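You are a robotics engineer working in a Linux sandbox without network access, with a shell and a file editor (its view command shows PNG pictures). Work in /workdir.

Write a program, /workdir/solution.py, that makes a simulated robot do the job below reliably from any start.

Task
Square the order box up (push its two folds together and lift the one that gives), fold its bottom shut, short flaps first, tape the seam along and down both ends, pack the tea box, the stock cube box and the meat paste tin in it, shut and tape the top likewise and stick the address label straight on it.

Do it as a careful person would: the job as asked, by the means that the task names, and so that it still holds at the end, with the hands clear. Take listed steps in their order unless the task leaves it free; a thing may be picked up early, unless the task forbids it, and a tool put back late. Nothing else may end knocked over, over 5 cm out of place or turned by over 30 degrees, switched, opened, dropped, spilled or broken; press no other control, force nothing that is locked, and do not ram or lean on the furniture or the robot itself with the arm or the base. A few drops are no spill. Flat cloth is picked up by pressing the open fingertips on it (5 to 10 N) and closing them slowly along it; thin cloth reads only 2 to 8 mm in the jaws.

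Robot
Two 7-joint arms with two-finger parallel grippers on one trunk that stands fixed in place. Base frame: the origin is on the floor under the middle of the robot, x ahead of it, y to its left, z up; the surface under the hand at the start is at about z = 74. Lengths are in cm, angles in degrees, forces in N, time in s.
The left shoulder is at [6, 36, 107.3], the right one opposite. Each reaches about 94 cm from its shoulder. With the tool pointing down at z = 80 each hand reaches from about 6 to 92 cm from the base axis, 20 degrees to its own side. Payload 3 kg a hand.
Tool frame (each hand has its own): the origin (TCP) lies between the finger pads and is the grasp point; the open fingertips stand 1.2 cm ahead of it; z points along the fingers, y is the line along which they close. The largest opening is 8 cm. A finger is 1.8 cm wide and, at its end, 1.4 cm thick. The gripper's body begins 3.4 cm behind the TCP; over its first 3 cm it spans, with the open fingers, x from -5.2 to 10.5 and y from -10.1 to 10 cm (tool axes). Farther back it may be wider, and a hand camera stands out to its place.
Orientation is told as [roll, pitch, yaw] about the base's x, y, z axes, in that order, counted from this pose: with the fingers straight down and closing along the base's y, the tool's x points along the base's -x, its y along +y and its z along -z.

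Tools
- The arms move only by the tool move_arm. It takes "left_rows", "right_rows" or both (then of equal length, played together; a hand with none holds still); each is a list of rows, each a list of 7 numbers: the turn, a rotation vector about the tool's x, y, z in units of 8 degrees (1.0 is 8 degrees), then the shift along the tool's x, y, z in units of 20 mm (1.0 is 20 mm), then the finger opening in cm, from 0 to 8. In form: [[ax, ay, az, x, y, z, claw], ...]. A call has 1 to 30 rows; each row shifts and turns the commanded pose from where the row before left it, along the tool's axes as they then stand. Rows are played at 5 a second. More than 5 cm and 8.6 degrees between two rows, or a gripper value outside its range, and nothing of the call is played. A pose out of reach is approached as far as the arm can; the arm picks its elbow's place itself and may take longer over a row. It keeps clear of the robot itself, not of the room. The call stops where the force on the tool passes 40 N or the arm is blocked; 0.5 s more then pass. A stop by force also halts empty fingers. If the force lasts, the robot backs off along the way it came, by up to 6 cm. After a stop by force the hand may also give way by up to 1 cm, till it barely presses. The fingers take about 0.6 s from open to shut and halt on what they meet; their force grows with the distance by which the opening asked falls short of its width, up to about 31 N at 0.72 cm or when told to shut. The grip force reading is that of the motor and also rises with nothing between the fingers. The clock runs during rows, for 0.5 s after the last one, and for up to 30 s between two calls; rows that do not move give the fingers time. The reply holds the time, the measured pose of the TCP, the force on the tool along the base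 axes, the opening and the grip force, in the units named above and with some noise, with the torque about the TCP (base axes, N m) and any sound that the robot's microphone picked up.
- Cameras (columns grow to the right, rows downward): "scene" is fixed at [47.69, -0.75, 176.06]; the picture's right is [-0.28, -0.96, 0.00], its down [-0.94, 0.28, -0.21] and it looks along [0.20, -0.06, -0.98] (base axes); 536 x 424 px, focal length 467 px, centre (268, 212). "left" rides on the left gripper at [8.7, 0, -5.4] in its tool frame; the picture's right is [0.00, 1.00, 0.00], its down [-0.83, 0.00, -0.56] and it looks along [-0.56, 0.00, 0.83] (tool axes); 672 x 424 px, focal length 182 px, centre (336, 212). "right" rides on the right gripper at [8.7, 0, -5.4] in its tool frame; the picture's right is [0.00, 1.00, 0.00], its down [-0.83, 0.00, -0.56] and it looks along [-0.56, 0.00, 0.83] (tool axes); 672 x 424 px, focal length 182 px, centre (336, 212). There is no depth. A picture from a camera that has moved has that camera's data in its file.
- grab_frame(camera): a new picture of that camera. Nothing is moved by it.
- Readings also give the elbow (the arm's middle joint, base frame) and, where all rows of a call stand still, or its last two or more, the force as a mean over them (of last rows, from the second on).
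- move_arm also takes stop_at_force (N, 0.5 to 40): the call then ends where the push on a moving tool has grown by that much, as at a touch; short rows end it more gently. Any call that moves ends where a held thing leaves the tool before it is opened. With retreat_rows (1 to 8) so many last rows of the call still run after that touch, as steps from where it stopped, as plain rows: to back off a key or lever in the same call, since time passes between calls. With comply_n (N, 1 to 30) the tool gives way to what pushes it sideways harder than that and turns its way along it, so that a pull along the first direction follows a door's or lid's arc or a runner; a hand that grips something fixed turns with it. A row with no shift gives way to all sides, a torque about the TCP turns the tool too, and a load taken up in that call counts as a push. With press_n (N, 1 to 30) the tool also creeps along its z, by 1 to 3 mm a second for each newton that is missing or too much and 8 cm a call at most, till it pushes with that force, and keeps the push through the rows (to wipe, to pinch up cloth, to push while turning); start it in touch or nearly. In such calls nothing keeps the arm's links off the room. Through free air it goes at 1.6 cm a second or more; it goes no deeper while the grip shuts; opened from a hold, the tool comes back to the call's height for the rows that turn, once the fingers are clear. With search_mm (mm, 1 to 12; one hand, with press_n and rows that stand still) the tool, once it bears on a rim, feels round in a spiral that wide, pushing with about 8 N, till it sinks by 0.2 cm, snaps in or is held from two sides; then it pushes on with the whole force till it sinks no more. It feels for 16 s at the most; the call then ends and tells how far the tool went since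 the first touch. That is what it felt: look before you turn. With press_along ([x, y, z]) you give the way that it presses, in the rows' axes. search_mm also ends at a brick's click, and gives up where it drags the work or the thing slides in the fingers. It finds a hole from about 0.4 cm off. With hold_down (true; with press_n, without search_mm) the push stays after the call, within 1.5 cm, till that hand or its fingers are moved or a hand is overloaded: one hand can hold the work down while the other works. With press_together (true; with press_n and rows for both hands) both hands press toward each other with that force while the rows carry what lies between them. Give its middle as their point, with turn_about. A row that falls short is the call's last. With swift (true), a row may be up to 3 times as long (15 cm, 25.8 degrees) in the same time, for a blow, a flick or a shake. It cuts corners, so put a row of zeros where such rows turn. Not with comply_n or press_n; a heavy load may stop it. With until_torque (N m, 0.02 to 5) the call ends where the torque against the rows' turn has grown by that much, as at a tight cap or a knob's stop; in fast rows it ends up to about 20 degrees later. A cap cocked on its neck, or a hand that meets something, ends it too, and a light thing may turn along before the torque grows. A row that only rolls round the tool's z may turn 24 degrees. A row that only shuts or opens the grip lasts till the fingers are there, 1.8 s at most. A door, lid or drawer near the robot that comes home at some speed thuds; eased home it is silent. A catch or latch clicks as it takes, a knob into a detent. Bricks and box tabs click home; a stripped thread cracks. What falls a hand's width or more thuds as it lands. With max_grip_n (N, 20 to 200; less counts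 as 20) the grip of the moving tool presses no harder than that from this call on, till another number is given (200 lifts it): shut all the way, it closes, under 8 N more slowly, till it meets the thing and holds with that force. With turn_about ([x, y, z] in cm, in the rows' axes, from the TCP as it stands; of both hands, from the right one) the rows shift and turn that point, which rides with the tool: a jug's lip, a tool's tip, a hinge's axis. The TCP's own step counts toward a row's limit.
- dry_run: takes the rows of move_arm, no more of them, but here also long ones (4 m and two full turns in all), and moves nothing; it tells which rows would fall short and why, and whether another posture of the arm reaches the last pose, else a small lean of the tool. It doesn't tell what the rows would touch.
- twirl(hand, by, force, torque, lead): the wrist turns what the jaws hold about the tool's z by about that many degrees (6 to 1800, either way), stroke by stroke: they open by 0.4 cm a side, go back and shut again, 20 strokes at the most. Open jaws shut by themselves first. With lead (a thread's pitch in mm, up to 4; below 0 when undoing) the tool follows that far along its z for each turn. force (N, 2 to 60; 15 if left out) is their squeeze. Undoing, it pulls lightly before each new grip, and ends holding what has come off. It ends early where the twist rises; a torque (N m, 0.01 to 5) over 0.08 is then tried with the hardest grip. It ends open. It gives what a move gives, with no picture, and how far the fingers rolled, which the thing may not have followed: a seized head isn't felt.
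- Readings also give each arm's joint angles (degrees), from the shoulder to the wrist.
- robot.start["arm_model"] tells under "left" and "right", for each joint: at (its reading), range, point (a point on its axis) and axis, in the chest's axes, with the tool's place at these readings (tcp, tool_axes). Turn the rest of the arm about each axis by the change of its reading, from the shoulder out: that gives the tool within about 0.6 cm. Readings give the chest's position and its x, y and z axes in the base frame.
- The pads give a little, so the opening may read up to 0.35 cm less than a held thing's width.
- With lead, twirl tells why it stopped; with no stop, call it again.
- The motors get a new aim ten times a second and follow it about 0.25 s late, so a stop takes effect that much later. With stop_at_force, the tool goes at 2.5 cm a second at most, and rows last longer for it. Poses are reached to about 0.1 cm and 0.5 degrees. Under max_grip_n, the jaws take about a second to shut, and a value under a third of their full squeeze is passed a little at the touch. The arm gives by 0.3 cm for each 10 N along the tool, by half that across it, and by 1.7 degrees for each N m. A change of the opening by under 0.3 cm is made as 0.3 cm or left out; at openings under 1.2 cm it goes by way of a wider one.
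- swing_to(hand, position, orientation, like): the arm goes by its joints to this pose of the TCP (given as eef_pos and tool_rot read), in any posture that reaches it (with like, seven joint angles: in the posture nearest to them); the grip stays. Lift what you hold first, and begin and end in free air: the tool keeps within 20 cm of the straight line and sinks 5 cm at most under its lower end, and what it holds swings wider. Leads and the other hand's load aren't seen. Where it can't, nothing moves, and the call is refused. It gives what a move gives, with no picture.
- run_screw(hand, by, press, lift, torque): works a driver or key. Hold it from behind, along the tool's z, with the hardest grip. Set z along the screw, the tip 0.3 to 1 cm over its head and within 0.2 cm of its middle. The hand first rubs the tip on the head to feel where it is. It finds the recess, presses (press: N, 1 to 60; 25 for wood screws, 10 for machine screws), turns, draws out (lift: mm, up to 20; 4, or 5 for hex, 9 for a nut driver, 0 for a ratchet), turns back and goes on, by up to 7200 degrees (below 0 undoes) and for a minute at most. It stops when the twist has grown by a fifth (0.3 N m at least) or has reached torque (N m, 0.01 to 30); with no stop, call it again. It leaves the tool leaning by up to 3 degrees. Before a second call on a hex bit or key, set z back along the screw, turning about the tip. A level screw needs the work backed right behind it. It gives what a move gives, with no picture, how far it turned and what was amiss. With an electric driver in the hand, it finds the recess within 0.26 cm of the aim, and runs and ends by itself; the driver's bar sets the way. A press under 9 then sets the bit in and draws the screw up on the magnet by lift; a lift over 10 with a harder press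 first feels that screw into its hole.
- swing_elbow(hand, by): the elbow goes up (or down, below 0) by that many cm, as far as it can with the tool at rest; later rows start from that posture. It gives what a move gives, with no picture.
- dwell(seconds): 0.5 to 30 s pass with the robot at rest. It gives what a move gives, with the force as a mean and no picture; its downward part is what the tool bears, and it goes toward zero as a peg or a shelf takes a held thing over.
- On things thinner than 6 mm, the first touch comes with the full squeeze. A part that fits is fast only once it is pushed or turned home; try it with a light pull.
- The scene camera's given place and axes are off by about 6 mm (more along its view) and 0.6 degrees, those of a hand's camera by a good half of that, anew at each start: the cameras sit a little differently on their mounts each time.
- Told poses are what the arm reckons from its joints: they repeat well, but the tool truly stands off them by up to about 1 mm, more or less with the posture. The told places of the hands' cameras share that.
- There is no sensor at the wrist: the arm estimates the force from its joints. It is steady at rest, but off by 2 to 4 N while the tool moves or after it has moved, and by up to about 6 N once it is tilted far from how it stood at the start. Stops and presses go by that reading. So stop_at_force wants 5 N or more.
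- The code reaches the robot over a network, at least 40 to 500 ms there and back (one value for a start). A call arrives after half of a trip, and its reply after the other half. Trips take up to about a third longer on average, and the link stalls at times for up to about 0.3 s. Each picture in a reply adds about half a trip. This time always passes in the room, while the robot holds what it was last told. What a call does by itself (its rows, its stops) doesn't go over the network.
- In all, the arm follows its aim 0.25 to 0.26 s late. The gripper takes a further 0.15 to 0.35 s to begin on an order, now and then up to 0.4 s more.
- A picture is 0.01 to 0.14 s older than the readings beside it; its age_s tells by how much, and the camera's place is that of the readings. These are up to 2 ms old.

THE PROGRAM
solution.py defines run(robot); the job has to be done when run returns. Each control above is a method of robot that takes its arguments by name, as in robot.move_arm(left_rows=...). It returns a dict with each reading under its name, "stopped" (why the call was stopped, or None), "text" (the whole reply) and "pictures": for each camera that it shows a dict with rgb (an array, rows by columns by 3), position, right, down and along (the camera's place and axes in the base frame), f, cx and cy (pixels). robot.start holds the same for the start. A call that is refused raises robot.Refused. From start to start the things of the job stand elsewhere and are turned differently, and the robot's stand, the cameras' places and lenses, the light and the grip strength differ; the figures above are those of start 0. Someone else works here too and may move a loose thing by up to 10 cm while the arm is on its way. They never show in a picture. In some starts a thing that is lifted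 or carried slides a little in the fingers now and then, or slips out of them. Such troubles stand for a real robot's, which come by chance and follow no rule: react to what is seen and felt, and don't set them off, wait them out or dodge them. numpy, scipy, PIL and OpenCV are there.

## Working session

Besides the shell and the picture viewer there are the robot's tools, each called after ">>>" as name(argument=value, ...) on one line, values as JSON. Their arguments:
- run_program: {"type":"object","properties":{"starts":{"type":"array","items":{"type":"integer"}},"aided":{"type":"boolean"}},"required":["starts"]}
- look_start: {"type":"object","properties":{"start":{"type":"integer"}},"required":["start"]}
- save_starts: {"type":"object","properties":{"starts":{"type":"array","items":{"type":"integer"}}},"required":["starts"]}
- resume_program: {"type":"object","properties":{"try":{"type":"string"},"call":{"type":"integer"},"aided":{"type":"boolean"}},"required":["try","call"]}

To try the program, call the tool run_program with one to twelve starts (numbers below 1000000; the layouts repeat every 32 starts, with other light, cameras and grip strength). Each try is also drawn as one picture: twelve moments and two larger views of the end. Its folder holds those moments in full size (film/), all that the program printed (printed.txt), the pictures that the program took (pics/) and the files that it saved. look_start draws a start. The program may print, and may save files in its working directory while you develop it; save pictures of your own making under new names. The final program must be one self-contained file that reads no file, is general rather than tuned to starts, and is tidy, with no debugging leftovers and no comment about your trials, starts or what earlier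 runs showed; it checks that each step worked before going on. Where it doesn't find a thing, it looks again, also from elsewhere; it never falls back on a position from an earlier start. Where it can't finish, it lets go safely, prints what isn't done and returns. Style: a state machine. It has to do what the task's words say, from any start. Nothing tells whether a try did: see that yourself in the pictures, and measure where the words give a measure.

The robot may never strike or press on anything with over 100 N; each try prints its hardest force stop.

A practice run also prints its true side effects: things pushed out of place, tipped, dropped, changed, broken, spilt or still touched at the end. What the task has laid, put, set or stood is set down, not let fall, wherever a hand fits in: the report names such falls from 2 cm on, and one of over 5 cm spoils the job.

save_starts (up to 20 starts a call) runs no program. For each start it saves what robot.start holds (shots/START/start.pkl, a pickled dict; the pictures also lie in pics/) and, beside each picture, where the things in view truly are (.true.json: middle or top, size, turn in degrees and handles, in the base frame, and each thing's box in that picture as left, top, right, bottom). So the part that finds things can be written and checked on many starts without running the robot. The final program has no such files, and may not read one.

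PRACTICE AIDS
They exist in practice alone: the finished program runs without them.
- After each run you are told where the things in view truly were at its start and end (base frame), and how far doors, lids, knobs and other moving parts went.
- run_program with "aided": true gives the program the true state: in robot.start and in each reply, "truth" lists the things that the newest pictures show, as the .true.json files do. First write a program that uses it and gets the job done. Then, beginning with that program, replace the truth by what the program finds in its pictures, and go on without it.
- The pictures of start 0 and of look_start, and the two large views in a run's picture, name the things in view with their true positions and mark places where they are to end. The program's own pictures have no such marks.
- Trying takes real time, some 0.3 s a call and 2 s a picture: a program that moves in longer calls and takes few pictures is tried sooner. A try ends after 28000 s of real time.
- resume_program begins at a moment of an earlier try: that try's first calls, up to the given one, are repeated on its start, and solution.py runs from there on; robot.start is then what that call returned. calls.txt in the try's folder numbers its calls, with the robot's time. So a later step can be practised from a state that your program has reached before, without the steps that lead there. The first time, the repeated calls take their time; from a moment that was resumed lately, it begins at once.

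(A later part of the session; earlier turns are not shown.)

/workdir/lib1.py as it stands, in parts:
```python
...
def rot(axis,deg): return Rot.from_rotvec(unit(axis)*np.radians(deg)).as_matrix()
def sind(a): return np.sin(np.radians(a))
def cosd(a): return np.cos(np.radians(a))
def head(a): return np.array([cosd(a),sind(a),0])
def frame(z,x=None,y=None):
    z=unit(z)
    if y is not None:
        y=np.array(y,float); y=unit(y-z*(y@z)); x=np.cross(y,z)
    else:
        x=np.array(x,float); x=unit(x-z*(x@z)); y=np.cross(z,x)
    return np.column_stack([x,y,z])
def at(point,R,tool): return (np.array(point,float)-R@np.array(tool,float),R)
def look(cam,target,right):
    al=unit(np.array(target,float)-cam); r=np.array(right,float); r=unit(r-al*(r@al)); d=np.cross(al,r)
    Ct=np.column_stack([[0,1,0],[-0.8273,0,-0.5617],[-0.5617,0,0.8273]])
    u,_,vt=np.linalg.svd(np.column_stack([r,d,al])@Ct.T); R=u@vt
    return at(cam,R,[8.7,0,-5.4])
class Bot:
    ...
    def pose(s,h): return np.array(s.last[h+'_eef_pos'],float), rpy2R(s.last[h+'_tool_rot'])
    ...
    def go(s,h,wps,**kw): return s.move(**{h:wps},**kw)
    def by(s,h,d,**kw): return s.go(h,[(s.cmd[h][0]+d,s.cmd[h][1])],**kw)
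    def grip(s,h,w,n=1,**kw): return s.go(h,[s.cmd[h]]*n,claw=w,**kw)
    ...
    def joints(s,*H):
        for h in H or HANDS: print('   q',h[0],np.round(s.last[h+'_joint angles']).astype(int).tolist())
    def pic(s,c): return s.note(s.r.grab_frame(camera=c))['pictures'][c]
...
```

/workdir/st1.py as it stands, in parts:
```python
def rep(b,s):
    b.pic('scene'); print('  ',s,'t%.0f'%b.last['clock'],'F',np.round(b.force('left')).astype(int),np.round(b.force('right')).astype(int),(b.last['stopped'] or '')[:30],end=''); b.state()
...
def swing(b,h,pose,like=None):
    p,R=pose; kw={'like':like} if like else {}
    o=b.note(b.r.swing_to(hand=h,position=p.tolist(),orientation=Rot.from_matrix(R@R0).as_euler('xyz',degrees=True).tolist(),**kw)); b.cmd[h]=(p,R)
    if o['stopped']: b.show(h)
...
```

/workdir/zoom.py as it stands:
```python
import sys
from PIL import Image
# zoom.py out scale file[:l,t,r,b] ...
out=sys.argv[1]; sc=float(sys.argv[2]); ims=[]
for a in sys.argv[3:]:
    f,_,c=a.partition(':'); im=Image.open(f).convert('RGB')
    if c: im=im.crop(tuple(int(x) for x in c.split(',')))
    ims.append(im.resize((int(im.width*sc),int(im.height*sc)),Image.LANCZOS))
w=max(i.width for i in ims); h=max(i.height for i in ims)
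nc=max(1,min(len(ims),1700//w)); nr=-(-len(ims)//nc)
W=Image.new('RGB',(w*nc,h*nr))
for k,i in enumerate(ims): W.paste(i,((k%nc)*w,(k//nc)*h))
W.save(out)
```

View /workdir/v/a.png

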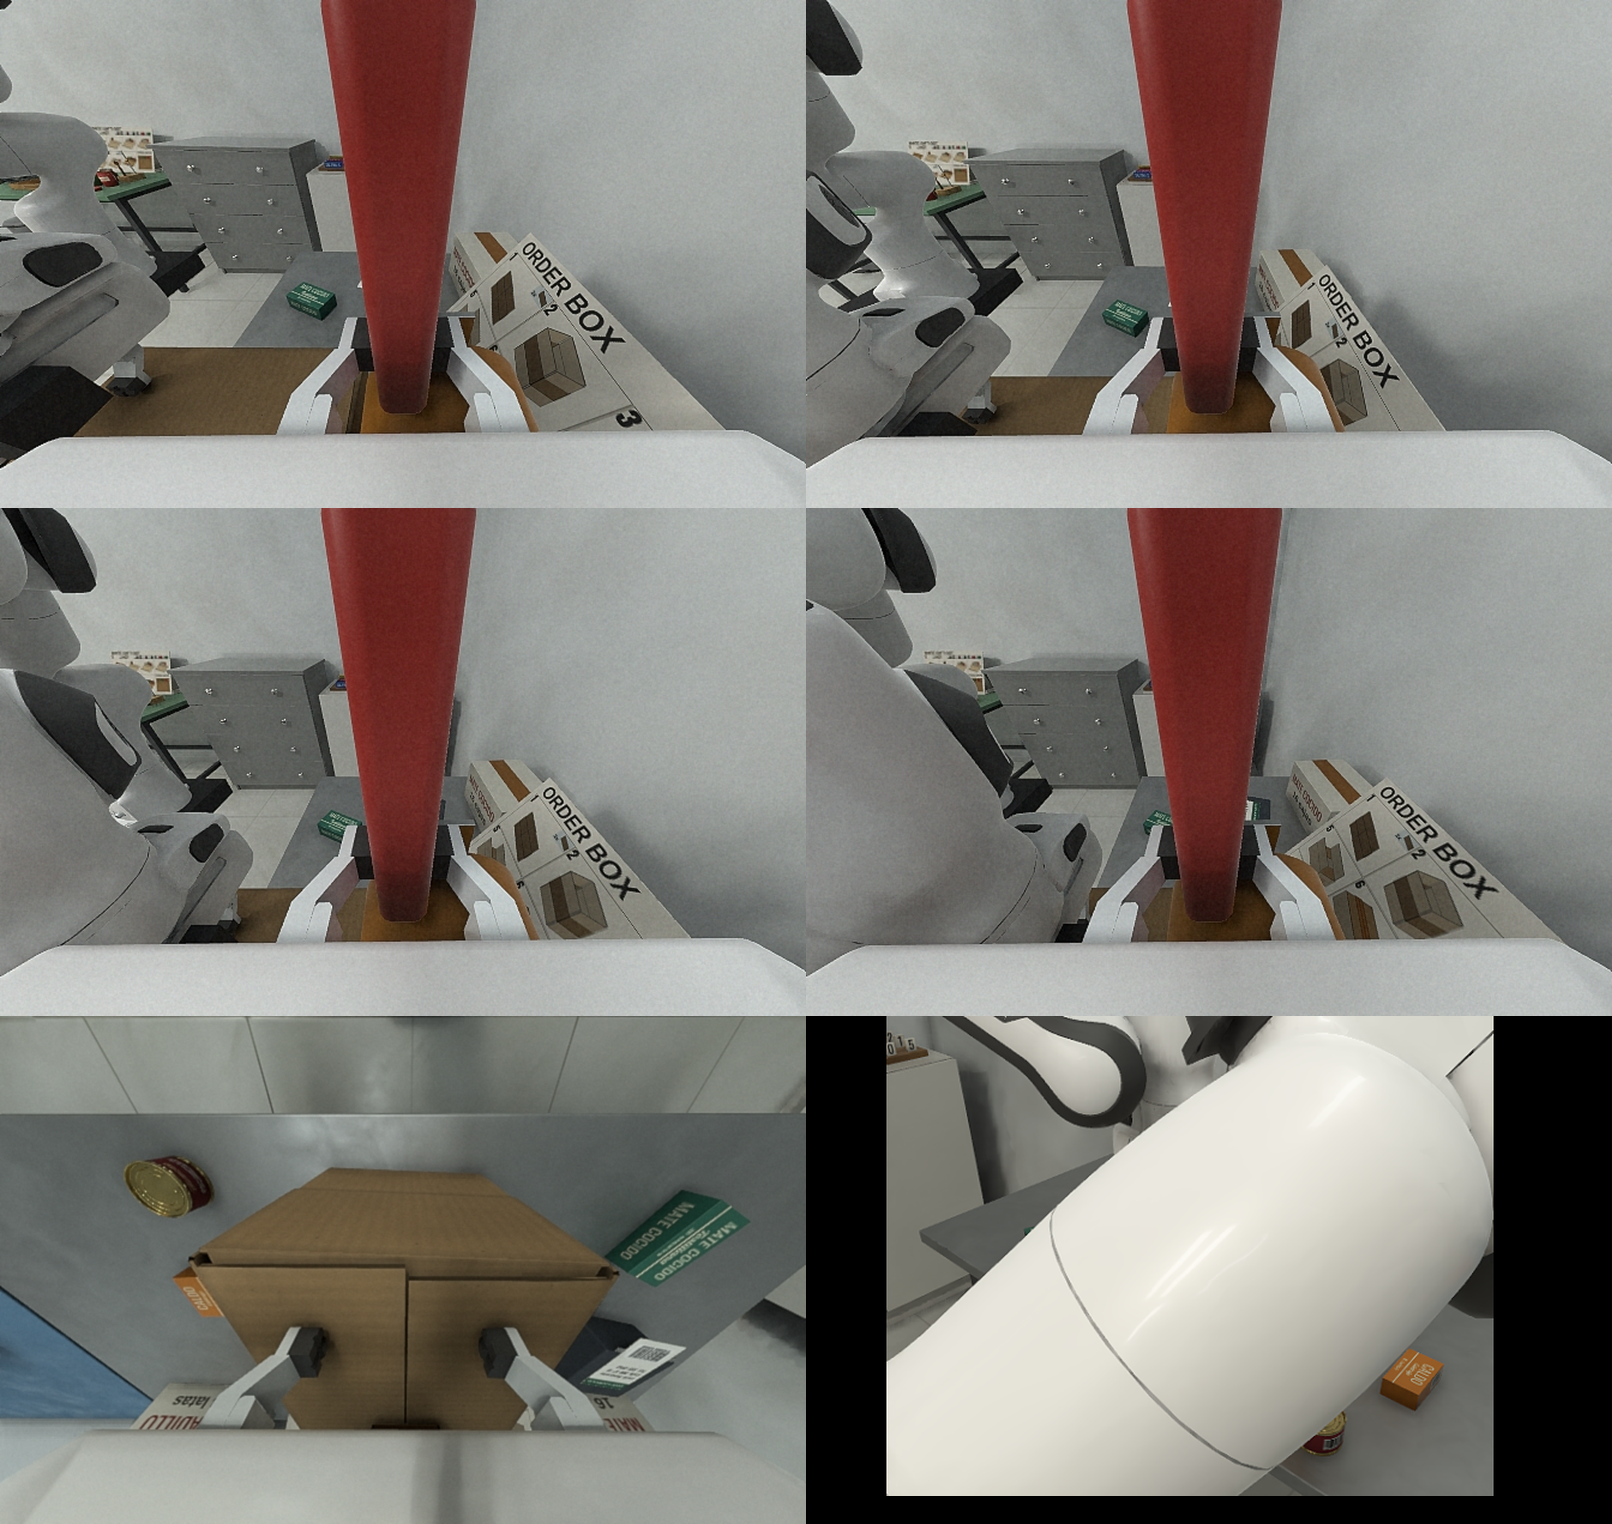

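```bash
cd /workdir; tail -3 runs/024_start2/calls.txt; cat > e.py <<'EOF'
def run(robot):
    b=Bot(robot); b.quiet=True; b.claw['right']=0; b.claw['left']=8
    M=np.array([66.95,-6,74.]); e=X; l=Y
    G=lambda x,z,t=0: at(M+x*e+z*Z,rot(l,-t)@frame(l,x=Z),[-19.2,-3.3,0])
    b.go('right',[G(3,19.4)],v=.5); rep(b,'press')
    b.by('left',4*Z-2*X,v=1); rep(b,'off')
    b.by('left',25*Y+3*Z)
    swing(b,'left',look(M+[8,17,27],M+[8,0,21],X)); b.pic('left'); b.joints()
    b.go('right',[G(-3,19.4)],v=.5); rep(b,'top'); b.pic('left')
EOF
cat lib1.py st1.py e.py > solution.py
```

```text
117 219.7 s grab_frame
118 219.9 s grab_frame
119 220.0 s grab_frame
```

>>> resume_program(try="runs/024_start2", call=116, aided=true)

```text
start 2: the program ran to its end; ended at 231 s after 10 calls; force stops 0; side effects: order gun is still touched; picture: runs/025_start2/film.png
truly, at the start (base frame, cm): order box middle [66.0, 3.9, 74.2], turned -78.0 degrees; tea box middle [62.3, 26.2, 76.0], turned -25.0 degrees; order box inside top [61.6, 3.0, 82.8], turned -78.0 degrees; stock cube box middle [71.2, -34.9, 75.4], turned -179.0 degrees; meat paste tin middle [55.9, -30.9, 75.9], turned -151.0 degrees; address label middle [80.3, 27.4, 81.5], turned -104.0 degrees; order box left wall middle [65.3, 7.3, 74.9], turned to 2.0 degrees (shut 90.0, open 0.0); order box left bottom flap middle [56.5, 5.5, 74.9], turned to 0.0 degrees (shut 90.0, open 0.0); order box left top flap middle [74.1, 9.1, 74.9], turned to 0.0 degrees (shut 90.0, open 0.0); order box back bottom flap middle [60.2, -14.7, 75.2], turned to 0.0 degrees (shut 90.0, open 0.0); order box right bottom flap middle [61.3, -18.0, 74.5], turned to -0.0 degrees (shut 90.0, open 0.0); label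 feeder middle [82.8, 26.7, 77.7], turned -104.0 degrees; order box back wall middle [69.4, -12.8, 75.2], turned to 178.0 degrees (shut 90.0, open 0.0); order box front bottom flap middle [56.8, 2.0, 74.2], turned to 0.0 degrees (shut 90.0, open 0.0); order box right wall middle [70.1, -16.2, 74.5], turned to 2.0 degrees (shut 90.0, open 0.0); order box front top flap middle [75.2, 5.7, 74.2], turned to 0.0 degrees (shut 90.0, open 0.0)
truly, at the end (base frame, cm): order box inside top [66.6, -5.9, 92.1], turned 0.0 degrees; stock cube box middle [71.2, -34.9, 75.4], turned -179.0 degrees; meat paste tin middle [55.9, -30.9, 75.9], turned -151.0 degrees; red tape gun middle [68.9, -5.8, 108.2], turned 174.0 degrees; order box right bottom flap middle [74.8, -5.8, 92.3], turned to 90.0 degrees (shut 90.0, open 0.0); order box back bottom flap middle [67.3, -1.6, 92.7], turned to 90.3 degrees (shut 90.0, open 0.0); order box right wall middle [79.1, -5.9, 87.6], turned to 87.7 degrees (shut 90.0, open 0.0); order box back wall middle [67.3, 2.8, 87.6], turned to 92.3 degrees (shut 90.0, open 0.0); order box front bottom flap middle [66.6, -10.3, 92.7], turned to 90.3 degrees (shut 90.0, open 0.0); order box right top flap middle [79.1, -5.9, 78.7], turned to -0.0 degrees (shut 90.0, open 0.0); order box back top flap middle [67.3, 2.6, 78.3], turned to 1.8 degrees (shut 90.0, open 0.0); order box leaflet middle [96.0, -4.7, 87.3], turned -92.0 degrees; label feeder middle [82.8, 26.7, 77.7], turned -104.0 degrees
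truly, parts that move: order box left wall turns from 90 (shut) to 0 (open) degrees: 2 at the start, 2 to 87.7 on the way, 87.7 at the end; order box left bottom flap turns from 90 (shut) to 0 (open) degrees: 0 at the start, 0 to 90 on the way, 90 at the end; order box left top flap turns from 90 (shut) to 0 (open) degrees: 0 at the start, 0 to 0 on the way, 0 at the end; order box back bottom flap turns from 90 (shut) to 0 (open) degrees: 0 at the start, 0 to 90.3 on the way, 90.3 at the end; order box right bottom flap turns from 90 (shut) to 0 (open) degrees: -0 at the start, -0 to 90 on the way, 90 at the end; order box back wall turns from 90 (shut) to 0 (open) degrees: 178 at the start, 92.3 to 178 on the way, 92.3 at the end; order box front bottom flap turns from 90 (shut) to 0 (open) degrees: 0 at the start, 0 to 90.3 on the way, 90.3 at the end; order box right wall turns from 90 (shut) to 0 (open) degrees: 2 at the start, 2 to 87.7 on the way, 87.7 at the end
   >> heard: rip
   press t221 F [ 0 -1 12] [ 8  2 10]     bbf90 fbf90 lbf90 lw88 rbf90  ([66.6, -14.6, 87.6], 0.0, 90)
   off t223 F [ 1 -1  0] [ 8  2 11]     bbf90 fbf90 lbf90 lw88 rbf90  ([66.6, -14.6, 87.6], 0.0, 90)
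   q l [-18, 55, 59, 78, -13, 52, -63]
   q r [-35, 49, 63, 92, 60, 55, 64]
   >> heard: rip, rip
   top t231 F [ 0 -1  0] [ 8  0 10]     bbf90 btf2 fbf90 lbf90 lw88 rbf90  ([66.6, -14.6, 87.6], 0.0, 90)
```

```bash
cd /workdir; python3 zoom.py v/a.png 1.25 $(ls runs/025_start2/pics/*_left.png | tail -2)
```

```text
(no output)
```

View /workdir/v/a.png

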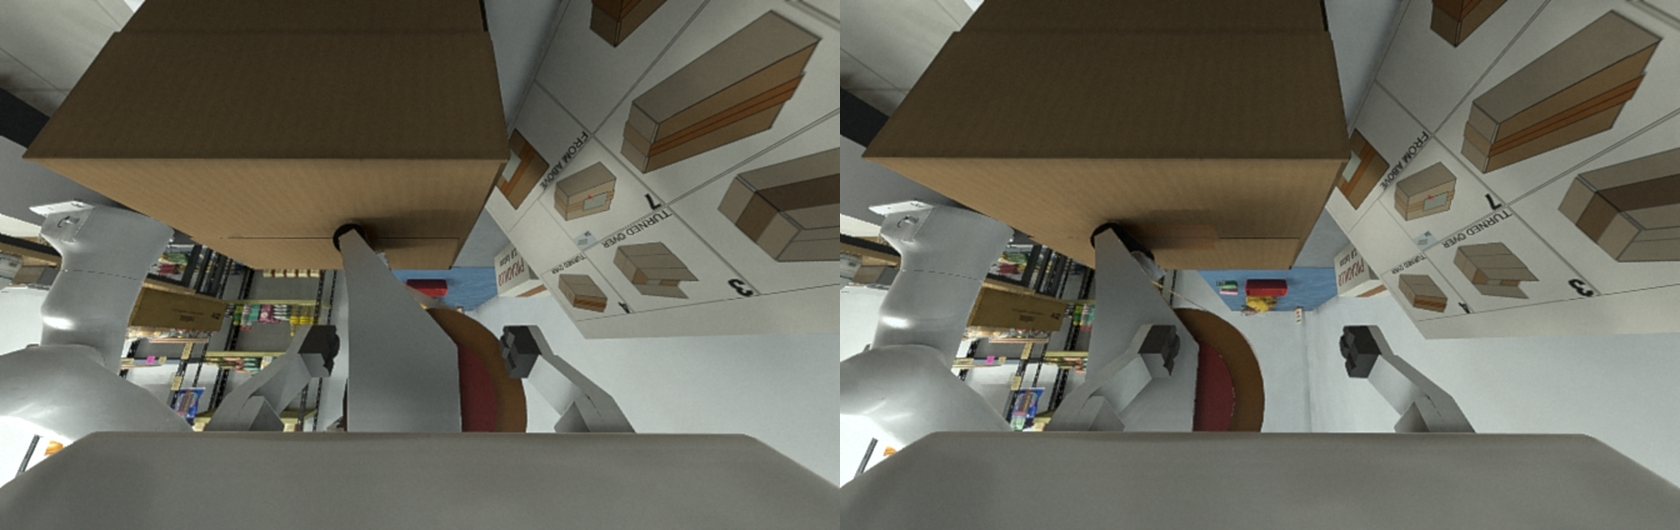

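```bash
cd /workdir; sed -n 99,106p runs/024_start2/calls.txt; cat > e.py <<'EOF'
def run(robot):
    b=Bot(robot); b.quiet=False; b.claw['right']=0; b.claw['left']=8
    M=np.array([66.95,-6,74.]); e=X; l=Y
    G=lambda x,z,t=0: at(M+x*e+z*Z,rot(l,-t)@frame(l,x=Z),[-19.2,-3.3,0])
    for x in (13.3,12.9,12.5,12.1): b.go('right',[G(x,13.5)],v=.5)
    b.go('right',[G(12.1,18.3)],v=.5)
    b.go('right',[G(12.35-.25*cosd(a),18.85+.45*sind(a)) for a in (0,60,90)]+[G(8,19.3)],v=.5)
    b.go('right',[G(5,19.3)],v=.5); rep(b,'top')
    lp=b.pose('left'); b.go('left',[(lp[0]+4*Z,lp[1]),(lp[0]+5*Z+22*l,lp[1])],v=2)
    RH=frame(-l*sind(55)-Z*cosd(55),x=Z); H=lambda z,y=6: at(M+2*e+y*l+z*Z,RH,[-.9,0,1.2])
    b.go('left',[(b.cmd['left'][0],frame(-Z,x=-l)),H(22,14),H(20.5),H(18.1)],v=2,claw=6); b.joints(); b.pic('left')
    b.go('right',[G(-11.5,19.3)],v=.7); b.pic('left')
    b.go('right',[G(-12.35,19.3,20),G(-12.35-.25*.7,18.85+.3*.7,40),G(-12.1,18.6,55),G(-12.1,17.5,62)],v=.4,w=4); rep(b,'corner'); b.pic('left')
    b.go('right',[G(-12.1,13,62)],v=.5); rep(b,'down'); b.pic('left'); b.joints()
    for t in (52,44,38,32,26):
        b.go('right',[G(-12.3,13,t)],v=.5,w=3)
    b.pic('left')
    b.go('right',[G(-17,13,30)],v=.5); rep(b,'away'); b.pic('left')
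EOF
cat lib1.py st1.py e.py > solution.py
```

```text
99 195.8 s move_arm
100 196.6 s move_arm
101 201.7 s move_arm
102 207.4 s move_arm
103 207.5 s grab_frame
104 208.8 s move_arm
105 208.9 s grab_frame
106 209.7 s move_arm
```

>>> resume_program(try="runs/024_start2", call=102, aided=true)

```text
start 2: the program ran to its end; ended at 262 s after 29 calls; force stops 0; side effects: order box back bottom is still touched; order gun is still touched; picture: runs/026_start2/film.png
truly, at the start (base frame, cm): order box middle [66.0, 3.9, 74.2], turned -78.0 degrees; tea box middle [62.3, 26.2, 76.0], turned -25.0 degrees; order box inside top [61.6, 3.0, 82.8], turned -78.0 degrees; stock cube box middle [71.2, -34.9, 75.4], turned -179.0 degrees; meat paste tin middle [55.9, -30.9, 75.9], turned -151.0 degrees; address label middle [80.3, 27.4, 81.5], turned -104.0 degrees; order box left wall middle [65.3, 7.3, 74.9], turned to 2.0 degrees (shut 90.0, open 0.0); order box left bottom flap middle [56.5, 5.5, 74.9], turned to 0.0 degrees (shut 90.0, open 0.0); order box left top flap middle [74.1, 9.1, 74.9], turned to 0.0 degrees (shut 90.0, open 0.0); order box back bottom flap middle [60.2, -14.7, 75.2], turned to 0.0 degrees (shut 90.0, open 0.0); order box right bottom flap middle [61.3, -18.0, 74.5], turned to -0.0 degrees (shut 90.0, open 0.0); label feeder middle [82.8, 26.7, 77.7], turned -104.0 degrees; order box back wall middle [69.4, -12.8, 75.2], turned to 178.0 degrees (shut 90.0, open 0.0); order box front bottom flap middle [56.8, 2.0, 74.2], turned to 0.0 degrees (shut 90.0, open 0.0); order box right wall middle [70.1, -16.2, 74.5], turned to 2.0 degrees (shut 90.0, open 0.0); order box front top flap middle [75.2, 5.7, 74.2],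 turned to 0.0 degrees (shut 90.0, open 0.0)
truly, at the end (base frame, cm): stock cube box middle [71.2, -34.9, 75.4], turned -179.0 degrees; meat paste tin middle [55.9, -30.9, 75.9], turned -151.0 degrees; address label middle [80.3, 27.4, 81.5], turned -104.0 degrees; red tape gun middle [47.4, -5.8, 101.2], turned 0.0 degrees; order box leaflet middle [96.0, -4.7, 87.3], turned -92.0 degrees; label feeder middle [82.8, 26.7, 77.7], turned -104.0 degrees
truly, parts that move: order box left wall turns from 90 (shut) to 0 (open) degrees: 2 at the start, 2 to 88 on the way, 88 at the end; order box left bottom flap turns from 90 (shut) to 0 (open) degrees: 0 at the start, 0 to 90 on the way, 90 at the end; order box left top flap turns from 90 (shut) to 0 (open) degrees: 0 at the start, 0 to 0 on the way, 0 at the end; order box back bottom flap turns from 90 (shut) to 0 (open) degrees: 0 at the start, 0 to 90.3 on the way, 90.3 at the end; order box right bottom flap turns from 90 (shut) to 0 (open) degrees: -0 at the start, -0 to 90 on the way, 90 at the end; order box back wall turns from 90 (shut) to 0 (open) degrees: 178 at the start, 92 to 178 on the way, 92 at the end; order box front bottom flap turns from 90 (shut) to 0 (open) degrees: 0 at the start, 0 to 89.8 on the way, 89.8 at the end; order box right wall turns from 90 (shut) to 0 (open) degrees: 2 at the start, 2 to 88 on the way, 88 at the end
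   >> heard: rip
209 r[83.6,-6.0,106.7] F[10,2,-2] w2.2 
210 r[83.2,-6.0,106.7] F[12,4,-3] w2.2 
210 r[82.9,-6.0,106.7] F[12,3,-2] w2.2 
211 r[82.5,-6.1,106.7] F[13,4,-4] w2.3 
   >> heard: rip
214 r[82.5,-6.1,111.4] F[10,3,-4] w2.3 
   >> heard: rip
217 r[78.4,-6.0,112.7] F[14,2,4] w2.6 
219 r[75.6,-6.1,112.7] F[16,2,1] w2.9 ERR[ 0.3 -0.1  0.2] 
   top t219 F [-3  0 13] [16  2  1]     bbf90 fbf90 lbf90 lw88 rbf90  ([66.5, -14.8, 87.6], 0.0, 90)
   >> heard: snap, thud
222 l[59.0,15.9,98.5] F[0,-1,0] w8.0 ERR[-0.   0.  -0.6] 
228 l[68.9,0.6,92.8] F[1,0,0] w6.0 ERR[-0.1  0.2 -0.8] 
   q l [6, 37, 18, 97, 63, 46, 63]
   q r [-32, 52, 61, 86, 57, 56, 66]
234 r[58.8,-5.9,112.5] F[8,2,-2] w2.2 
247 r[39.4,-5.8,103.4] F[7,2,-1] w2.2 
   corner t247 F [0 0 0] [ 7  2 -1]     bbf90 fbf90 lbf90 lw88 rbf90  ([23.6, -14.6, 11.8], 178.0, 89)
250 r[39.4,-5.9,99.0] F[6,3,-2] w2.2 
   down t250 F [0 0 0] [ 6  3 -2]     bbf90 fbf90 lbf90 lw88 rbf90  ([23.6, -14.6, 11.8], 178.0, 89)
   q l [6, 37, 18, 97, 63, 46, 64]
   q r [-72, 41, 90, 155, 91, 46, -44]
252 r[41.5,-5.9,101.6] F[4,2,-4] w2.2 
254 r[43.6,-5.9,103.2] F[3,1,-4] w2.2 
256 r[45.4,-5.9,104.2] F[3,1,-3] w2.2 
257 r[47.2,-5.8,105.1] F[3,1,-2] w2.2 
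259 r[49.1,-5.9,105.8] F[4,1,-2] w2.2 
262 r[43.1,-5.8,105.4] F[6,1,-2] w2.2 
   away t262 F [1 0 0] [ 6  1 -2]     bbf90 fbf90 lbf90 lw88 rbf90  ([23.6, -14.6, 11.8], 178.0, 89)
```

```bash
cd /workdir; cat > e.py <<'EOF'
def run(robot):
    b=Bot(robot); b.quiet=False; b.claw['right']=0; b.claw['left']=8
    b.cmd['left']=(b.cmd['left'][0]-.6*Z,b.cmd['left'][1])
    M=np.array([66.95,-6,74.]); e=X; l=Y
    def gun():
        b.pic('right'); t=b.truth['red tape gun']; p,R=b.pose('right'); print('    gun',np.round(R.T@(np.array(t['centre'])-p),1),np.round(R.T@(np.array(t['handles'][0])-p),1),t['foot_top_z'],p[2])
    gun()
    G=lambda x,z,t=0: at(M+x*e+z*Z,rot(l,-t)@frame(l,x=Z),[-18.7,-3.3,0])
    p,R=b.cmd['left']; b.go('left',[at(p+R@[0,0,1.2]+.35*Z,rot(l,-25)@R,[0,0,1.2])],w=4)
    for x in (13.3,12.6): b.go('right',[G(x,13.5)],v=.5)
    b.go('right',[G(12.6,18.3)],v=.5)
    b.go('right',[G(12.4,19.5,5),G(11.5,19.75,12),G(10,19.65,20)],v=.4,w=4)
    b.go('right',[G(6,19.6,25)],v=.5); rep(b,'top'); gun()
    if b.last['right_width']>2.45: return
    lp=b.cmd['left']; b.go('left',[(lp[0]+4*Z,lp[1]),(lp[0]+5*Z+22*l,R)],v=2)
    RH=frame(-l*sind(55)-Z*cosd(55),x=Z); H=lambda z,y=6: at(M+2*e+y*l+z*Z,RH,[-.9,0,1.2])
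    b.go('left',[(b.cmd['left'][0],frame(-Z,x=-l)),H(22,14),H(20.5),H(18.4)],v=2,claw=6); b.pic('left')
    b.go('right',[G(0,19.4,40)],v=.7,w=4)
    b.go('right',[G(-11.5,19.4,42)],v=.7); b.pic('left')
    b.go('right',[G(-12.35,19.4,48),G(-12.8,19.2,58),G(-13.1,18.6,68),G(-13.1,17.5,75)],v=.4,w=4); rep(b,'corner'); b.pic('left')
    b.go('right',[G(-13.1,13,75)],v=.5); rep(b,'down'); gun(); b.joints()
    for t in (60,50,42,36,30,24):
        b.go('right',[G(-13.1,13,t)],v=.5,w=3)
    b.pic('left')
    b.go('right',[G(-15,13,30)],v=.5); rep(b,'away'); b.pic('left')
EOF
cat lib1.py st1.py e.py > solution.py
```

```text
(no output)
```

>>> resume_program(try="runs/024_start2", call=102, aided=true)

```text
start 2: the program ran to its end; ended at 266 s after 32 calls; force stops 0; side effects: order box back bottom is still touched; order gun is still touched; picture: runs/027_start2/film.png
truly, at the start (base frame, cm): order box middle [66.0, 3.9, 74.2], turned -78.0 degrees; tea box middle [62.3, 26.2, 76.0], turned -25.0 degrees; order box inside top [61.6, 3.0, 82.8], turned -78.0 degrees; stock cube box middle [71.2, -34.9, 75.4], turned -179.0 degrees; meat paste tin middle [55.9, -30.9, 75.9], turned -151.0 degrees; address label middle [80.3, 27.4, 81.5], turned -104.0 degrees; order box left wall middle [65.3, 7.3, 74.9], turned to 2.0 degrees (shut 90.0, open 0.0); order box left bottom flap middle [56.5, 5.5, 74.9], turned to 0.0 degrees (shut 90.0, open 0.0); order box left top flap middle [74.1, 9.1, 74.9], turned to 0.0 degrees (shut 90.0, open 0.0); order box back bottom flap middle [60.2, -14.7, 75.2], turned to 0.0 degrees (shut 90.0, open 0.0); order box right bottom flap middle [61.3, -18.0, 74.5], turned to -0.0 degrees (shut 90.0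, open 0.0); label feeder middle [82.8, 26.7, 77.7], turned -104.0 degrees; order box back wall middle [69.4, -12.8, 75.2], turned to 178.0 degrees (shut 90.0, open 0.0); order box front bottom flap middle [56.8, 2.0, 74.2], turned to 0.0 degrees (shut 90.0, open 0.0); order box right wall middle [70.1, -16.2, 74.5], turned to 2.0 degrees (shut 90.0, open 0.0); order box front top flap middle [75.2, 5.7, 74.2], turned to 0.0 degrees (shut 90.0, open 0.0)
truly, at the end (base frame, cm): order box middle [66.7, -14.7, 87.6], turned 0.0 degrees; tea box middle [62.3, 26.2, 76.0], turned -25.0 degrees; order box inside top [66.7, -6.1, 92.1], turned 0.0 degrees; stock cube box middle [71.2, -34.9, 75.4], turned -179.0 degrees; order box back bottom flap middle [67.3, -1.7, 92.7], turned to 90.3 degrees (shut 90.0, open 0.0); order box back wall middle [67.3, 2.6, 87.6], turned to 92.3 degrees (shut 90.0, open 0.0); red tape gun middle [51.4, -5.8, 104.4], turned 0.0 degrees; order box right bottom flap middle [74.9, -5.9, 92.3], turned to 90.0 degrees (shut 90.0, open 0.0); order box front bottom flap middle [66.7, -10.4, 92.7], turned to 90.3 degrees (shut 90.0, open 0.0); order box left bottom flap middle [59.1, -6.2, 92.3], turned to 90.1 degrees (shut 90.0, open 0.0); order box right wall middle [79.2, -6.0, 87.6], turned to 87.7 degrees (shut 90.0, open 0.0); order box left wall middle [54.8, -6.1, 87.6], turned to 87.7 degrees (shut 90.0, open 0.0); order box left top flap middle [54.8, -6.1, 78.7], turned to 0.0 degrees (shut 90.0, open 0.0); order box leaflet middle [96.0, -4.7, 87.3], turned -92.0 degrees
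truly, parts that move: order box left wall turns from 90 (shut) to 0 (open) degrees: 2 at the start, 2 to 87.8 on the way, 87.7 at the end; order box left bottom flap turns from 90 (shut) to 0 (open) degrees: 0 at the start, 0 to 90.1 on the way, 90.1 at the end; order box left top flap turns from 90 (shut) to 0 (open) degrees: 0 at the start, 0 to 0 on the way, 0 at the end; order box back bottom flap turns from 90 (shut) to 0 (open) degrees: 0 at the start, 0 to 90.3 on the way, 90.3 at the end; order box right bottom flap turns from 90 (shut) to 0 (open) degrees: -0 at the start, -0 to 90 on the way, 90 at the end; order box back wall turns from 90 (shut) to 0 (open) degrees: 178 at the start, 92.2 to 178 on the way, 92.3 at the end; order box front bottom flap turns from 90 (shut) to 0 (open) degrees: 0 at the start, 0 to 90.3 on the way, 90.3 at the end; order box right wall turns from 90 (shut) to 0 (open) degrees: 2 at the start, 2 to 87.8 on the way, 87.7 at the end
    gun [-4.9  1.7  0. ] [4.6 0.  0. ] [86.0, 116.9] 106.25
210 l[58.5,-6.2,94.3] F[1,0,13] w7.9 ERR[-0.  -0.   0.6] 
211 r[83.6,-6.0,106.2] F[10,2,-2] w2.2 
212 r[83.0,-6.1,106.2] F[12,3,-3] w2.2 
   >> heard: rip, rip
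215 r[83.0,-6.1,111.0] F[11,2,-5] w2.2 
   >> heard: rip
220 r[73.7,-5.9,112.8] F[8,1,10] w2.3 ERR[0.  0.1 0.4] 
   >> heard: rip, rip
223 r[68.0,-5.9,112.3] F[7,3,6] w2.3 ERR[-0.   0.1  0.3] 
   top t223 F [ 1  1 12] [7 3 6]     bbf90 fbf90 lbf90 lw88 rbf90  ([66.7, -14.6, 87.6], 0.0, 90)
    gun [-4.8  2.   0.1] [ 4.4 -0.3  0.2] [92.4, 125.3] 112.28
227 l[58.4,15.9,98.8] F[-1,0,0] w8.0 
233 l[69.0,0.6,94.3] F[1,1,10] w6.0 ERR[0.  0.1 0.5] 
   >> heard: rip, rip
237 r[57.5,-5.9,110.0] F[7,2,6] w2.3 
   >> heard: rip, rip, rip
241 r[45.4,-5.8,109.6] F[7,1,5] w2.3 
   >> heard: rip
250 r[36.7,-5.8,99.6] F[6,2,7] w2.4 
   corner t250 F [ 1  1 10] [6 2 7]     bbf90 fbf90 lbf90 lw88 rbf90  ([66.7, -14.6, 87.6], 0.0, 90)
252 r[36.7,-5.8,95.2] F[4,2,8] w2.9 ERR[0.1 0.2 0.2] 
   down t252 F [ 1  1 10] [4 2 8]     bbf90 fbf90 lbf90 lw88 rbf90  ([66.7, -14.6, 87.6], 0.0, 90)
    gun [-4.4  3.3  0.1] [ 3.9 -1.4  0.1] [89.6, 105.4] 95.23
   q l [10, 35, 14, 97, 66, 48, 63]
   q r [-68, 52, 83, 157, 89, 38, -68]
   >> heard: rip
255 r[39.3,-5.8,99.4] F[3,2,9] w3.0 
   >> heard: rip
258 r[41.6,-5.8,101.9] F[4,2,10] w3.1 ERR[-0.   0.2  0.3] 
   >> heard: rip
259 r[43.8,-5.8,103.4] F[2,0,12] w3.2 ERR[0.  0.2 0.3] 
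261 r[45.5,-5.8,104.5] F[2,1,15] w3.4 ERR[0.  0.2 0.5] 
   >> heard: rip
262 r[47.4,-5.7,105.4] F[2,1,18] w3.5 ERR[0.  0.3 0.6] 
   >> heard: rip
263 r[49.3,-5.7,106.1] F[1,2,18] w3.7 ERR[0.  0.3 0.7] 
   >> heard: rip
266 r[45.6,-5.8,105.2] F[7,1,9] w3.7 ERR[0.1 0.2 0.3] 
   away t266 F [ 1  1 11] [7 1 9]     bbf90 fbf90 lbf90 lw88 rbf90  ([66.7, -14.7, 87.6], 0.0, 90)
```

```bash
cd /workdir; cat > e.py <<'EOF'
def run(robot):
    b=Bot(robot); b.quiet=False; b.claw['left']=8
    b.cmd['left']=(b.cmd['left'][0]-.45*Z,b.cmd['left'][1])
    M=np.array([66.95,-6,74.]); e=X; l=Y
    def gun():
        b.pic('right'); t=b.truth['red tape gun']; p,R=b.pose('right'); print('    gun',np.round(R.T@(np.array(t['centre'])-p),1),np.round(R.T@(np.array(t['handles'][0])-p),1),t['foot_top_z'],p[2],b.last['right_width'])
    p,R=b.cmd['left']; b.go('left',[at(p+R@[0,0,1.2]-.2*Z,rot(l,-25)@R,[.9,0,1.2])],w=4)
    b.pic('right'); t=b.truth['red tape gun']; g=head(t['yaw']); P=np.array(t['handles'][0])+6.1*g; RG=frame(-Z,x=-g)
    b.quiet=True
    b.go('right',[(P+10*Z,RG)],claw=4); b.go('right',[(P,RG)],v=2); b.grip('right',0,2); b.by('right',25*Z,v=2.5)
    b.go('right',[(np.array([62,-36,114]),frame(l,x=Z))],v=2.5,w=6)
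    L=[17.5]
    G=lambda x,z,t=0: at(M+x*e+z*Z,rot(l,-t)@frame(l,x=Z),[-L[0],-3.3,0])
    p=G(15.5,14); b.go('right',[(p[0]-22*l,p[1]),p],v=2.5); b.quiet=False; b.go('right',[G(15,13.5)]); gun()
    b.go('right',[G(12.7,13.5)],v=.5)
    b.go('right',[G(12.7,18.3)],v=.5)
    b.go('right',[G(12.7,19.7),G(12.5,20.2),G(12,20.4,10)],v=.4,w=4)
    b.go('right',[G(12,19.2,10)],v=.1,stop_at_force=6); p,R=b.pose('right'); top=(p+R@[-L[0],-3.3,0])[2]-74; print('top',top); gun()
    L[0]+=top-20.1
    b.go('right',[G(12,19.95,10),G(10,19.9,18),G(6,19.9,20)],v=.5); rep(b,'top'); gun()
    if b.last['right_width']>2.45: return
    b.quiet=True; R=frame(-Z,x=-e)
    lp=b.cmd['left']; b.go('left',[(lp[0]+4*Z,lp[1]),(lp[0]+5*Z+22*l,R)],v=2)
    RH=frame(-l*sind(55)-Z*cosd(55),x=Z); H=lambda z,y=6: at(M+2*e+y*l+z*Z,RH,[-.9,0,1.2])
    b.go('left',[(b.cmd['left'][0],frame(-Z,x=-l)),H(22,14),H(20.5),H(18.3)],v=2,claw=6); b.quiet=False
    b.go('right',[G(-2,19.9,20)],v=.7,w=4)
    b.go('right',[G(-10,19.9,20)],v=.7); b.pic('left')
    b.go('right',[G(-11,19.7,40),G(-11.5,19.5,60),G(-12.2,19.4,78)],v=.4,w=5); gun()
    b.go('right',[G(-13.5,19.3,78),G(-13.9,18.6,78),G(-13.9,18,78)],v=.3); b.pic('left')
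    b.go('right',[G(-12.8,18,78)],v=.1,stop_at_force=6); p,R=b.pose('right'); w=(p+R@[-L[0],-3.3,0])[0]-M[0]; print('wall',w); gun()
    b.go('right',[G(w+.15,18,78),G(w+.15,13,78)],v=.5); rep(b,'down'); gun(); b.joints()
    b.pic('left')
EOF
cat lib1.py st1.py e.py > solution.py
```

```text
(no output)
```

>>> resume_program(try="runs/023_start2", call=93, aided=true)

```text
start 2: the program crashed; ended at 190 s after 2 calls; force stops 0; side effects: order box back bottom is still touched; order box front bottom is still touched; picture: runs/028_start2/film.png
truly, at the start (base frame, cm): order box middle [66.0, 3.9, 74.2], turned -78.0 degrees; tea box middle [62.3, 26.2, 76.0], turned -25.0 degrees; order box inside top [61.6, 3.0, 82.8], turned -78.0 degrees; stock cube box middle [71.2, -34.9, 75.4], turned -179.0 degrees; meat paste tin middle [55.9, -30.9, 75.9], turned -151.0 degrees; address label middle [80.3, 27.4, 81.5], turned -104.0 degrees; order box left wall middle [65.3, 7.3, 74.9], turned to 2.0 degrees (shut 90.0, open 0.0); order box left bottom flap middle [56.5, 5.5, 74.9], turned to 0.0 degrees (shut 90.0, open 0.0); order box left top flap middle [74.1, 9.1, 74.9], turned to 0.0 degrees (shut 90.0, open 0.0); order box back bottom flap middle [60.2, -14.7, 75.2], turned to 0.0 degrees (shut 90.0, open 0.0); order box right bottom flap middle [61.3, -18.0, 74.5], turned to -0.0 degrees (shut 90.0, open 0.0); label feeder middle [82.8, 26.7, 77.7], turned -104.0 degrees; order box back wall middle [69.4, -12.8, 75.2], turned to 178.0 degrees (shut 90.0, open 0.0); order box front bottom flap middle [56.8, 2.0, 74.2], turned to 0.0 degrees (shut 90.0, open 0.0); order box right wall middle [70.1, -16.2, 74.5], turned to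 2.0 degrees (shut 90.0, open 0.0); order box front top flap middle [75.2, 5.7, 74.2], turned to 0.0 degrees (shut 90.0, open 0.0)
truly, at the end (base frame, cm): order box middle [67.3, -14.7, 87.6], turned 0.0 degrees; tea box middle [62.3, 26.2, 76.0], turned -25.0 degrees; order box inside top [67.3, -6.0, 92.1], turned 0.0 degrees; stock cube box middle [71.2, -34.9, 75.4], turned -179.0 degrees; meat paste tin middle [55.9, -30.9, 75.9], turned -151.0 degrees; address label middle [80.3, 27.4, 81.5], turned -104.0 degrees; order box left bottom flap middle [59.7, -6.2, 92.3], turned to 89.7 degrees (shut 90.0, open 0.0); order box left wall middle [55.4, -6.0, 87.6], turned to 87.7 degrees (shut 90.0, open 0.0); order box front bottom flap middle [67.3, -10.4, 92.9], turned to 86.9 degrees (shut 90.0, open 0.0); order box back bottom flap middle [67.9, -1.6, 92.9], turned to 88.0 degrees (shut 90.0, open 0.0); order box back wall middle [67.9, 2.7, 87.6], turned to 92.3 degrees (shut 90.0, open 0.0); order box left top flap middle [55.4, -6.0, 78.7], turned to 0.0 degrees (shut 90.0, open 0.0); order box right bottom flap middle [75.5, -5.8, 92.3], turned to 89.7 degrees (shut 90.0, open 0.0); order box front top flap middle [67.3, -14.6, 78.3], turned to 1.0 degrees (shut 90.0, open 0.0); order box right wall middle [79.8, -6.0, 87.6], turned to 87.7 degrees (shut 90.0, open 0.0); order box right top flap middle [79.8, -6.0, 78.7], turned to -0.0 degrees (shut 90.0, open 0.0)
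truly, parts that move: order box left wall turns from 90 (shut) to 0 (open) degrees: 2 at the start, 2 to 87.7 on the way, 87.7 at the end; order box left bottom flap turns from 90 (shut) to 0 (open) degrees: 0 at the start, 0 to 97.3 on the way, 89.7 at the end; order box left top flap turns from 90 (shut) to 0 (open) degrees: 0 at the start, 0 to 0 on the way, 0 at the end; order box back bottom flap turns from 90 (shut) to 0 (open) degrees: 0 at the start, 0 to 90.1 on the way, 88 at the end; order box right bottom flap turns from 90 (shut) to 0 (open) degrees: -0 at the start, -0 to 97.8 on the way, 89.7 at the end; order box back wall turns from 90 (shut) to 0 (open) degrees: 178 at the start, 92.3 to 178 on the way, 92.3 at the end; order box front bottom flap turns from 90 (shut) to 0 (open) degrees: 0 at the start, -0.1 to 90.1 on the way, 86.9 at the end; order box right wall turns from 90 (shut) to 0 (open) degrees: 2 at the start, 2 to 87.7 on the way, 87.7 at the end
190 l[59.1,-6.2,94.6] F[-4,1,12] w7.9 ERR[-0.2 -0.   0.4] 
Traceback (most recent call last):
  File "solution.py", line 127, in run
    b.pic('right'); t=b.truth['red tape gun']; g=head(t['yaw']); P=np.array(t['handles'][0])+6.1*g; RG=frame(-Z,x=-g)
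                      ~~~~~~~^^^^^^^^^^^^^^^^
KeyError: 'red tape gun'
```

```bash
cd /workdir; python3 - <<'EOF'
s=open('e.py').read()
s=s.replace("at(p+R@[0,0,1.2]-.2*Z,","at(p+R@[.9,0,1.2]-.55*Z,")
s=s.replace("b.pic('right'); t=b.truth['red tape gun']; g=head(t['yaw']); P=np.array(t['handles'][0])+6.1*g","g=head(16); P=np.array([61.8,-56.9,76.9])+6.1*g")
s=s.replace("b.go('right',[G(15,13.5)]); gun()","b.go('right',[G(15,13.5)]); gun(); rep(b,'far')")
open('e.py','w').write(s)
EOF
cat lib1.py st1.py e.py > solution.py
```

```text
(no output)
```

>>> resume_program(try="runs/023_start2", call=93, aided=true)

```text
start 2: the program ran to its end; ended at 261 s after 34 calls; force stops 0; side effects: order gun is still touched; picture: runs/029_start2/film.png
truly, at the start (base frame, cm): order box middle [66.0, 3.9, 74.2], turned -78.0 degrees; tea box middle [62.3, 26.2, 76.0], turned -25.0 degrees; order box inside top [61.6, 3.0, 82.8], turned -78.0 degrees; stock cube box middle [71.2, -34.9, 75.4], turned -179.0 degrees; meat paste tin middle [55.9, -30.9, 75.9], turned -151.0 degrees; address label middle [80.3, 27.4, 81.5], turned -104.0 degrees; order box left wall middle [65.3, 7.3, 74.9], turned to 2.0 degrees (shut 90.0, open 0.0); order box left bottom flap middle [56.5, 5.5, 74.9], turned to 0.0 degrees (shut 90.0, open 0.0); order box left top flap middle [74.1, 9.1, 74.9], turned to 0.0 degrees (shut 90.0, open 0.0); order box back bottom flap middle [60.2, -14.7, 75.2], turned to 0.0 degrees (shut 90.0, open 0.0); order box right bottom flap middle [61.3, -18.0, 74.5], turned to -0.0 degrees (shut 90.0, open 0.0); label feeder middle [82.8, 26.7, 77.7], turned -104.0 degrees; order box back wall middle [69.4, -12.8, 75.2], turned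 to 178.0 degrees (shut 90.0, open 0.0); order box front bottom flap middle [56.8, 2.0, 74.2], turned to 0.0 degrees (shut 90.0, open 0.0); order box right wall middle [70.1, -16.2, 74.5], turned to 2.0 degrees (shut 90.0, open 0.0); order box front top flap middle [75.2, 5.7, 74.2], turned to 0.0 degrees (shut 90.0, open 0.0)
truly, at the end (base frame, cm): order box middle [67.6, -14.7, 87.6], turned 1.0 degrees; tea box middle [62.3, 26.2, 76.0], turned -25.0 degrees; order box inside top [67.5, -6.0, 92.1], turned 1.0 degrees; stock cube box middle [71.2, -34.9, 75.4], turned -179.0 degrees; meat paste tin middle [55.9, -30.9, 75.9], turned -151.0 degrees; address label middle [80.3, 27.4, 81.5], turned -104.0 degrees; order box back bottom flap middle [68.1, -1.6, 92.7], turned to 90.2 degrees (shut 90.0, open 0.0); red tape gun middle [41.4, -5.9, 94.6], turned 0.0 degrees; order box back wall middle [68.0, 2.7, 87.6], turned to 92.3 degrees (shut 90.0, open 0.0); order box right bottom flap middle [75.7, -5.8, 92.3], turned to 90.0 degrees (shut 90.0, open 0.0); order box front bottom flap middle [67.5, -10.4, 92.7], turned to 90.3 degrees (shut 90.0, open 0.0); order box left bottom flap middle [59.9, -6.3, 92.3], turned to 90.0 degrees (shut 90.0, open 0.0); order box right wall middle [80.0, -5.8, 87.6], turned to 87.7 degrees (shut 90.0, open 0.0); order box left wall middle [55.6, -6.1, 87.6], turned to 87.7 degrees (shut 90.0, open 0.0); order box left top flap middle [55.6, -6.1, 78.7], turned to 0.0 degrees (shut 90.0, open 0.0); order box front top flap middle [67.6, -14.6, 78.3], turned to 0.8 degrees (shut 90.0, open 0.0)
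truly, parts that move: order box left wall turns from 90 (shut) to 0 (open) degrees: 2 at the start, 2 to 87.8 on the way, 87.7 at the end; order box left bottom flap turns from 90 (shut) to 0 (open) degrees: 0 at the start, 0 to 90 on the way, 90 at the end; order box left top flap turns from 90 (shut) to 0 (open) degrees: 0 at the start, 0 to 0 on the way, 0 at the end; order box back bottom flap turns from 90 (shut) to 0 (open) degrees: 0 at the start, 0 to 90.3 on the way, 90.2 at the end; order box right bottom flap turns from 90 (shut) to 0 (open) degrees: -0 at the start, -0 to 90 on the way, 90 at the end; order box back wall turns from 90 (shut) to 0 (open) degrees: 178 at the start, 92.2 to 178 on the way, 92.3 at the end; order box front bottom flap turns from 90 (shut) to 0 (open) degrees: 0 at the start, 0 to 90.3 on the way, 90.3 at the end; order box right wall turns from 90 (shut) to 0 (open) degrees: 2 at the start, 2 to 87.8 on the way, 87.7 at the end
190 l[58.5,-6.2,94.4] F[0,1,13] w7.9 ERR[ 0.  -0.   0.5] 
209 r[85.2,-6.0,105.2] F[7,1,-1] w2.2 
    gun [-3.1  1.8  0.2] [ 6.2 -0.   0.1] [86.7, 117.5] 105.15 2.18
   far t209 F [ 1  2 12] [ 7  1 -1]     bbf90 fbf90 lbf90 lw88 rbf90  ([66.7, -14.6, 87.6], 0.0, 90)
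   >> heard: rip
211 r[83.2,-6.2,105.3] F[12,2,-2] w2.2 ERR[ 0.2 -0.2  0.3] 
   >> heard: rip
214 r[83.1,-6.2,110.0] F[9,2,-3] w2.2 ERR[ 0.2 -0.2  0.2] 
218 r[79.2,-6.1,112.4] F[6,2,-1] w2.2 
   >> heard: rip
220 r[79.2,-6.0,111.6] F[6,1,3] w2.2 stopped in row 11 (right hand): the force on the tool changed by as much as was asked; the
top 19.843234587679376
    gun [-3.2  1.6  0.2] [ 6.3 -0.1  0.2] [92.6, 125.1] 111.65 2.18
   >> heard: rip
225 r[70.1,-6.0,111.4] F[8,4,6] w2.2 
   top t225 F [0 1 1] [8 4 6]     bbf90 fbf90 lbf90 lw88 rbf90  ([66.7, -14.7, 87.6], 0.0, 90)
    gun [-3.1  1.7  0.2] [ 6.2 -0.   0.1] [92.5, 125.7] 111.41 2.18
   >> heard: rip, rip
238 r[62.1,-6.1,111.4] F[7,2,10] w2.2 
   >> heard: rip, rip
241 r[54.0,-6.1,111.4] F[7,2,9] w2.2 
   >> heard: rip
252 r[38.4,-6.1,100.1] F[4,1,4] w2.2 
    gun [-3.1  1.8  0.1] [ 6.3 -0.2  0. ] [92.6, 109.9] 100.11 2.22
255 r[36.8,-6.1,98.7] F[5,1,-1] w2.2 
258 r[37.9,-6.1,98.6] F[4,2,-2] w2.2 
wall -12.864254135543334
    gun [-3.2  1.7  0.1] [6.3 0.  0.1] [90.3, 108.9] 98.61 2.18
261 r[38.0,-6.0,93.6] F[5,1,0] w2.2 
   down t261 F [ 1 -1  0] [5 1 0]     bbf90 fbf90 lbf90 lw88 rbf90  ([67.6, -14.7, 87.6], 1.0, 90)
    gun [-3.1  1.6  0.1] [ 6.2 -0.   0.1] [85.3, 104.0] 93.65 2.18
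   q l [10, 35, 13, 97, 66, 48, 63]
   q r [-70, 75, 80, 156, 71, 19, -63]
```

```bash
cd /workdir; tail -18 runs/029_start2/calls.txt | head -9; cat > e.py <<'EOF'
def run(robot):
    b=Bot(robot); b.quiet=False; b.claw['right']=0
    M=np.array([67.0,-6,74.]); e=X; l=Y
    G=lambda x,z,t=0: at(M+x*e+z*Z,rot(l,-t)@frame(l,x=Z),[-17.25,-3.3,0])
    b.by('left',-1.5*Z,v=.1,stop_at_force=6); b.by('left',-.3*Z)
    b.go('right',[G(-11,19.9,40),G(-11.5,19.7,60),G(-12.2,19.6,78)],v=.4,w=5)
    b.go('right',[G(-13.5,19.4,78),G(-14,18.6,78),G(-14,18,78)],v=.3); b.cmd['right']=b.pose('right')
    b.go('right',[G(-12.8,18,78)],v=.1,stop_at_force=6); p,R=b.pose('right'); w=(p+R@[-17.25,-3.3,0])[0]-M[0]; print('wall',w)
    b.go('right',[G(w+.15,18,78),G(w+.15,13,78)],v=.5); rep(b,'down'); b.pic('left')
    for t in (65,55,48,42,36,30,24):
        o=b.go('right',[G(w,13,t)],v=.5,w=3)
        if 'snap' in o['text'] or b.last['right_width']>2.4: break
    b.pic('left')
    b.go('right',[G(w-2,13,t)],v=.5); rep(b,'away')
    b.go('right',[G(w-5,13,t)],v=.5); rep(b,'away'); b.pic('left')
EOF
cat lib1.py st1.py e.py > solution.py
```

```text
110 225.3 s grab_frame
111 225.4 s grab_frame
112 228.9 s move_arm
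113 234.7 s move_arm
114 237.7 s move_arm
115 240.7 s move_arm
116 240.8 s grab_frame
117 247.5 s move_arm
118 252.1 s move_arm
```

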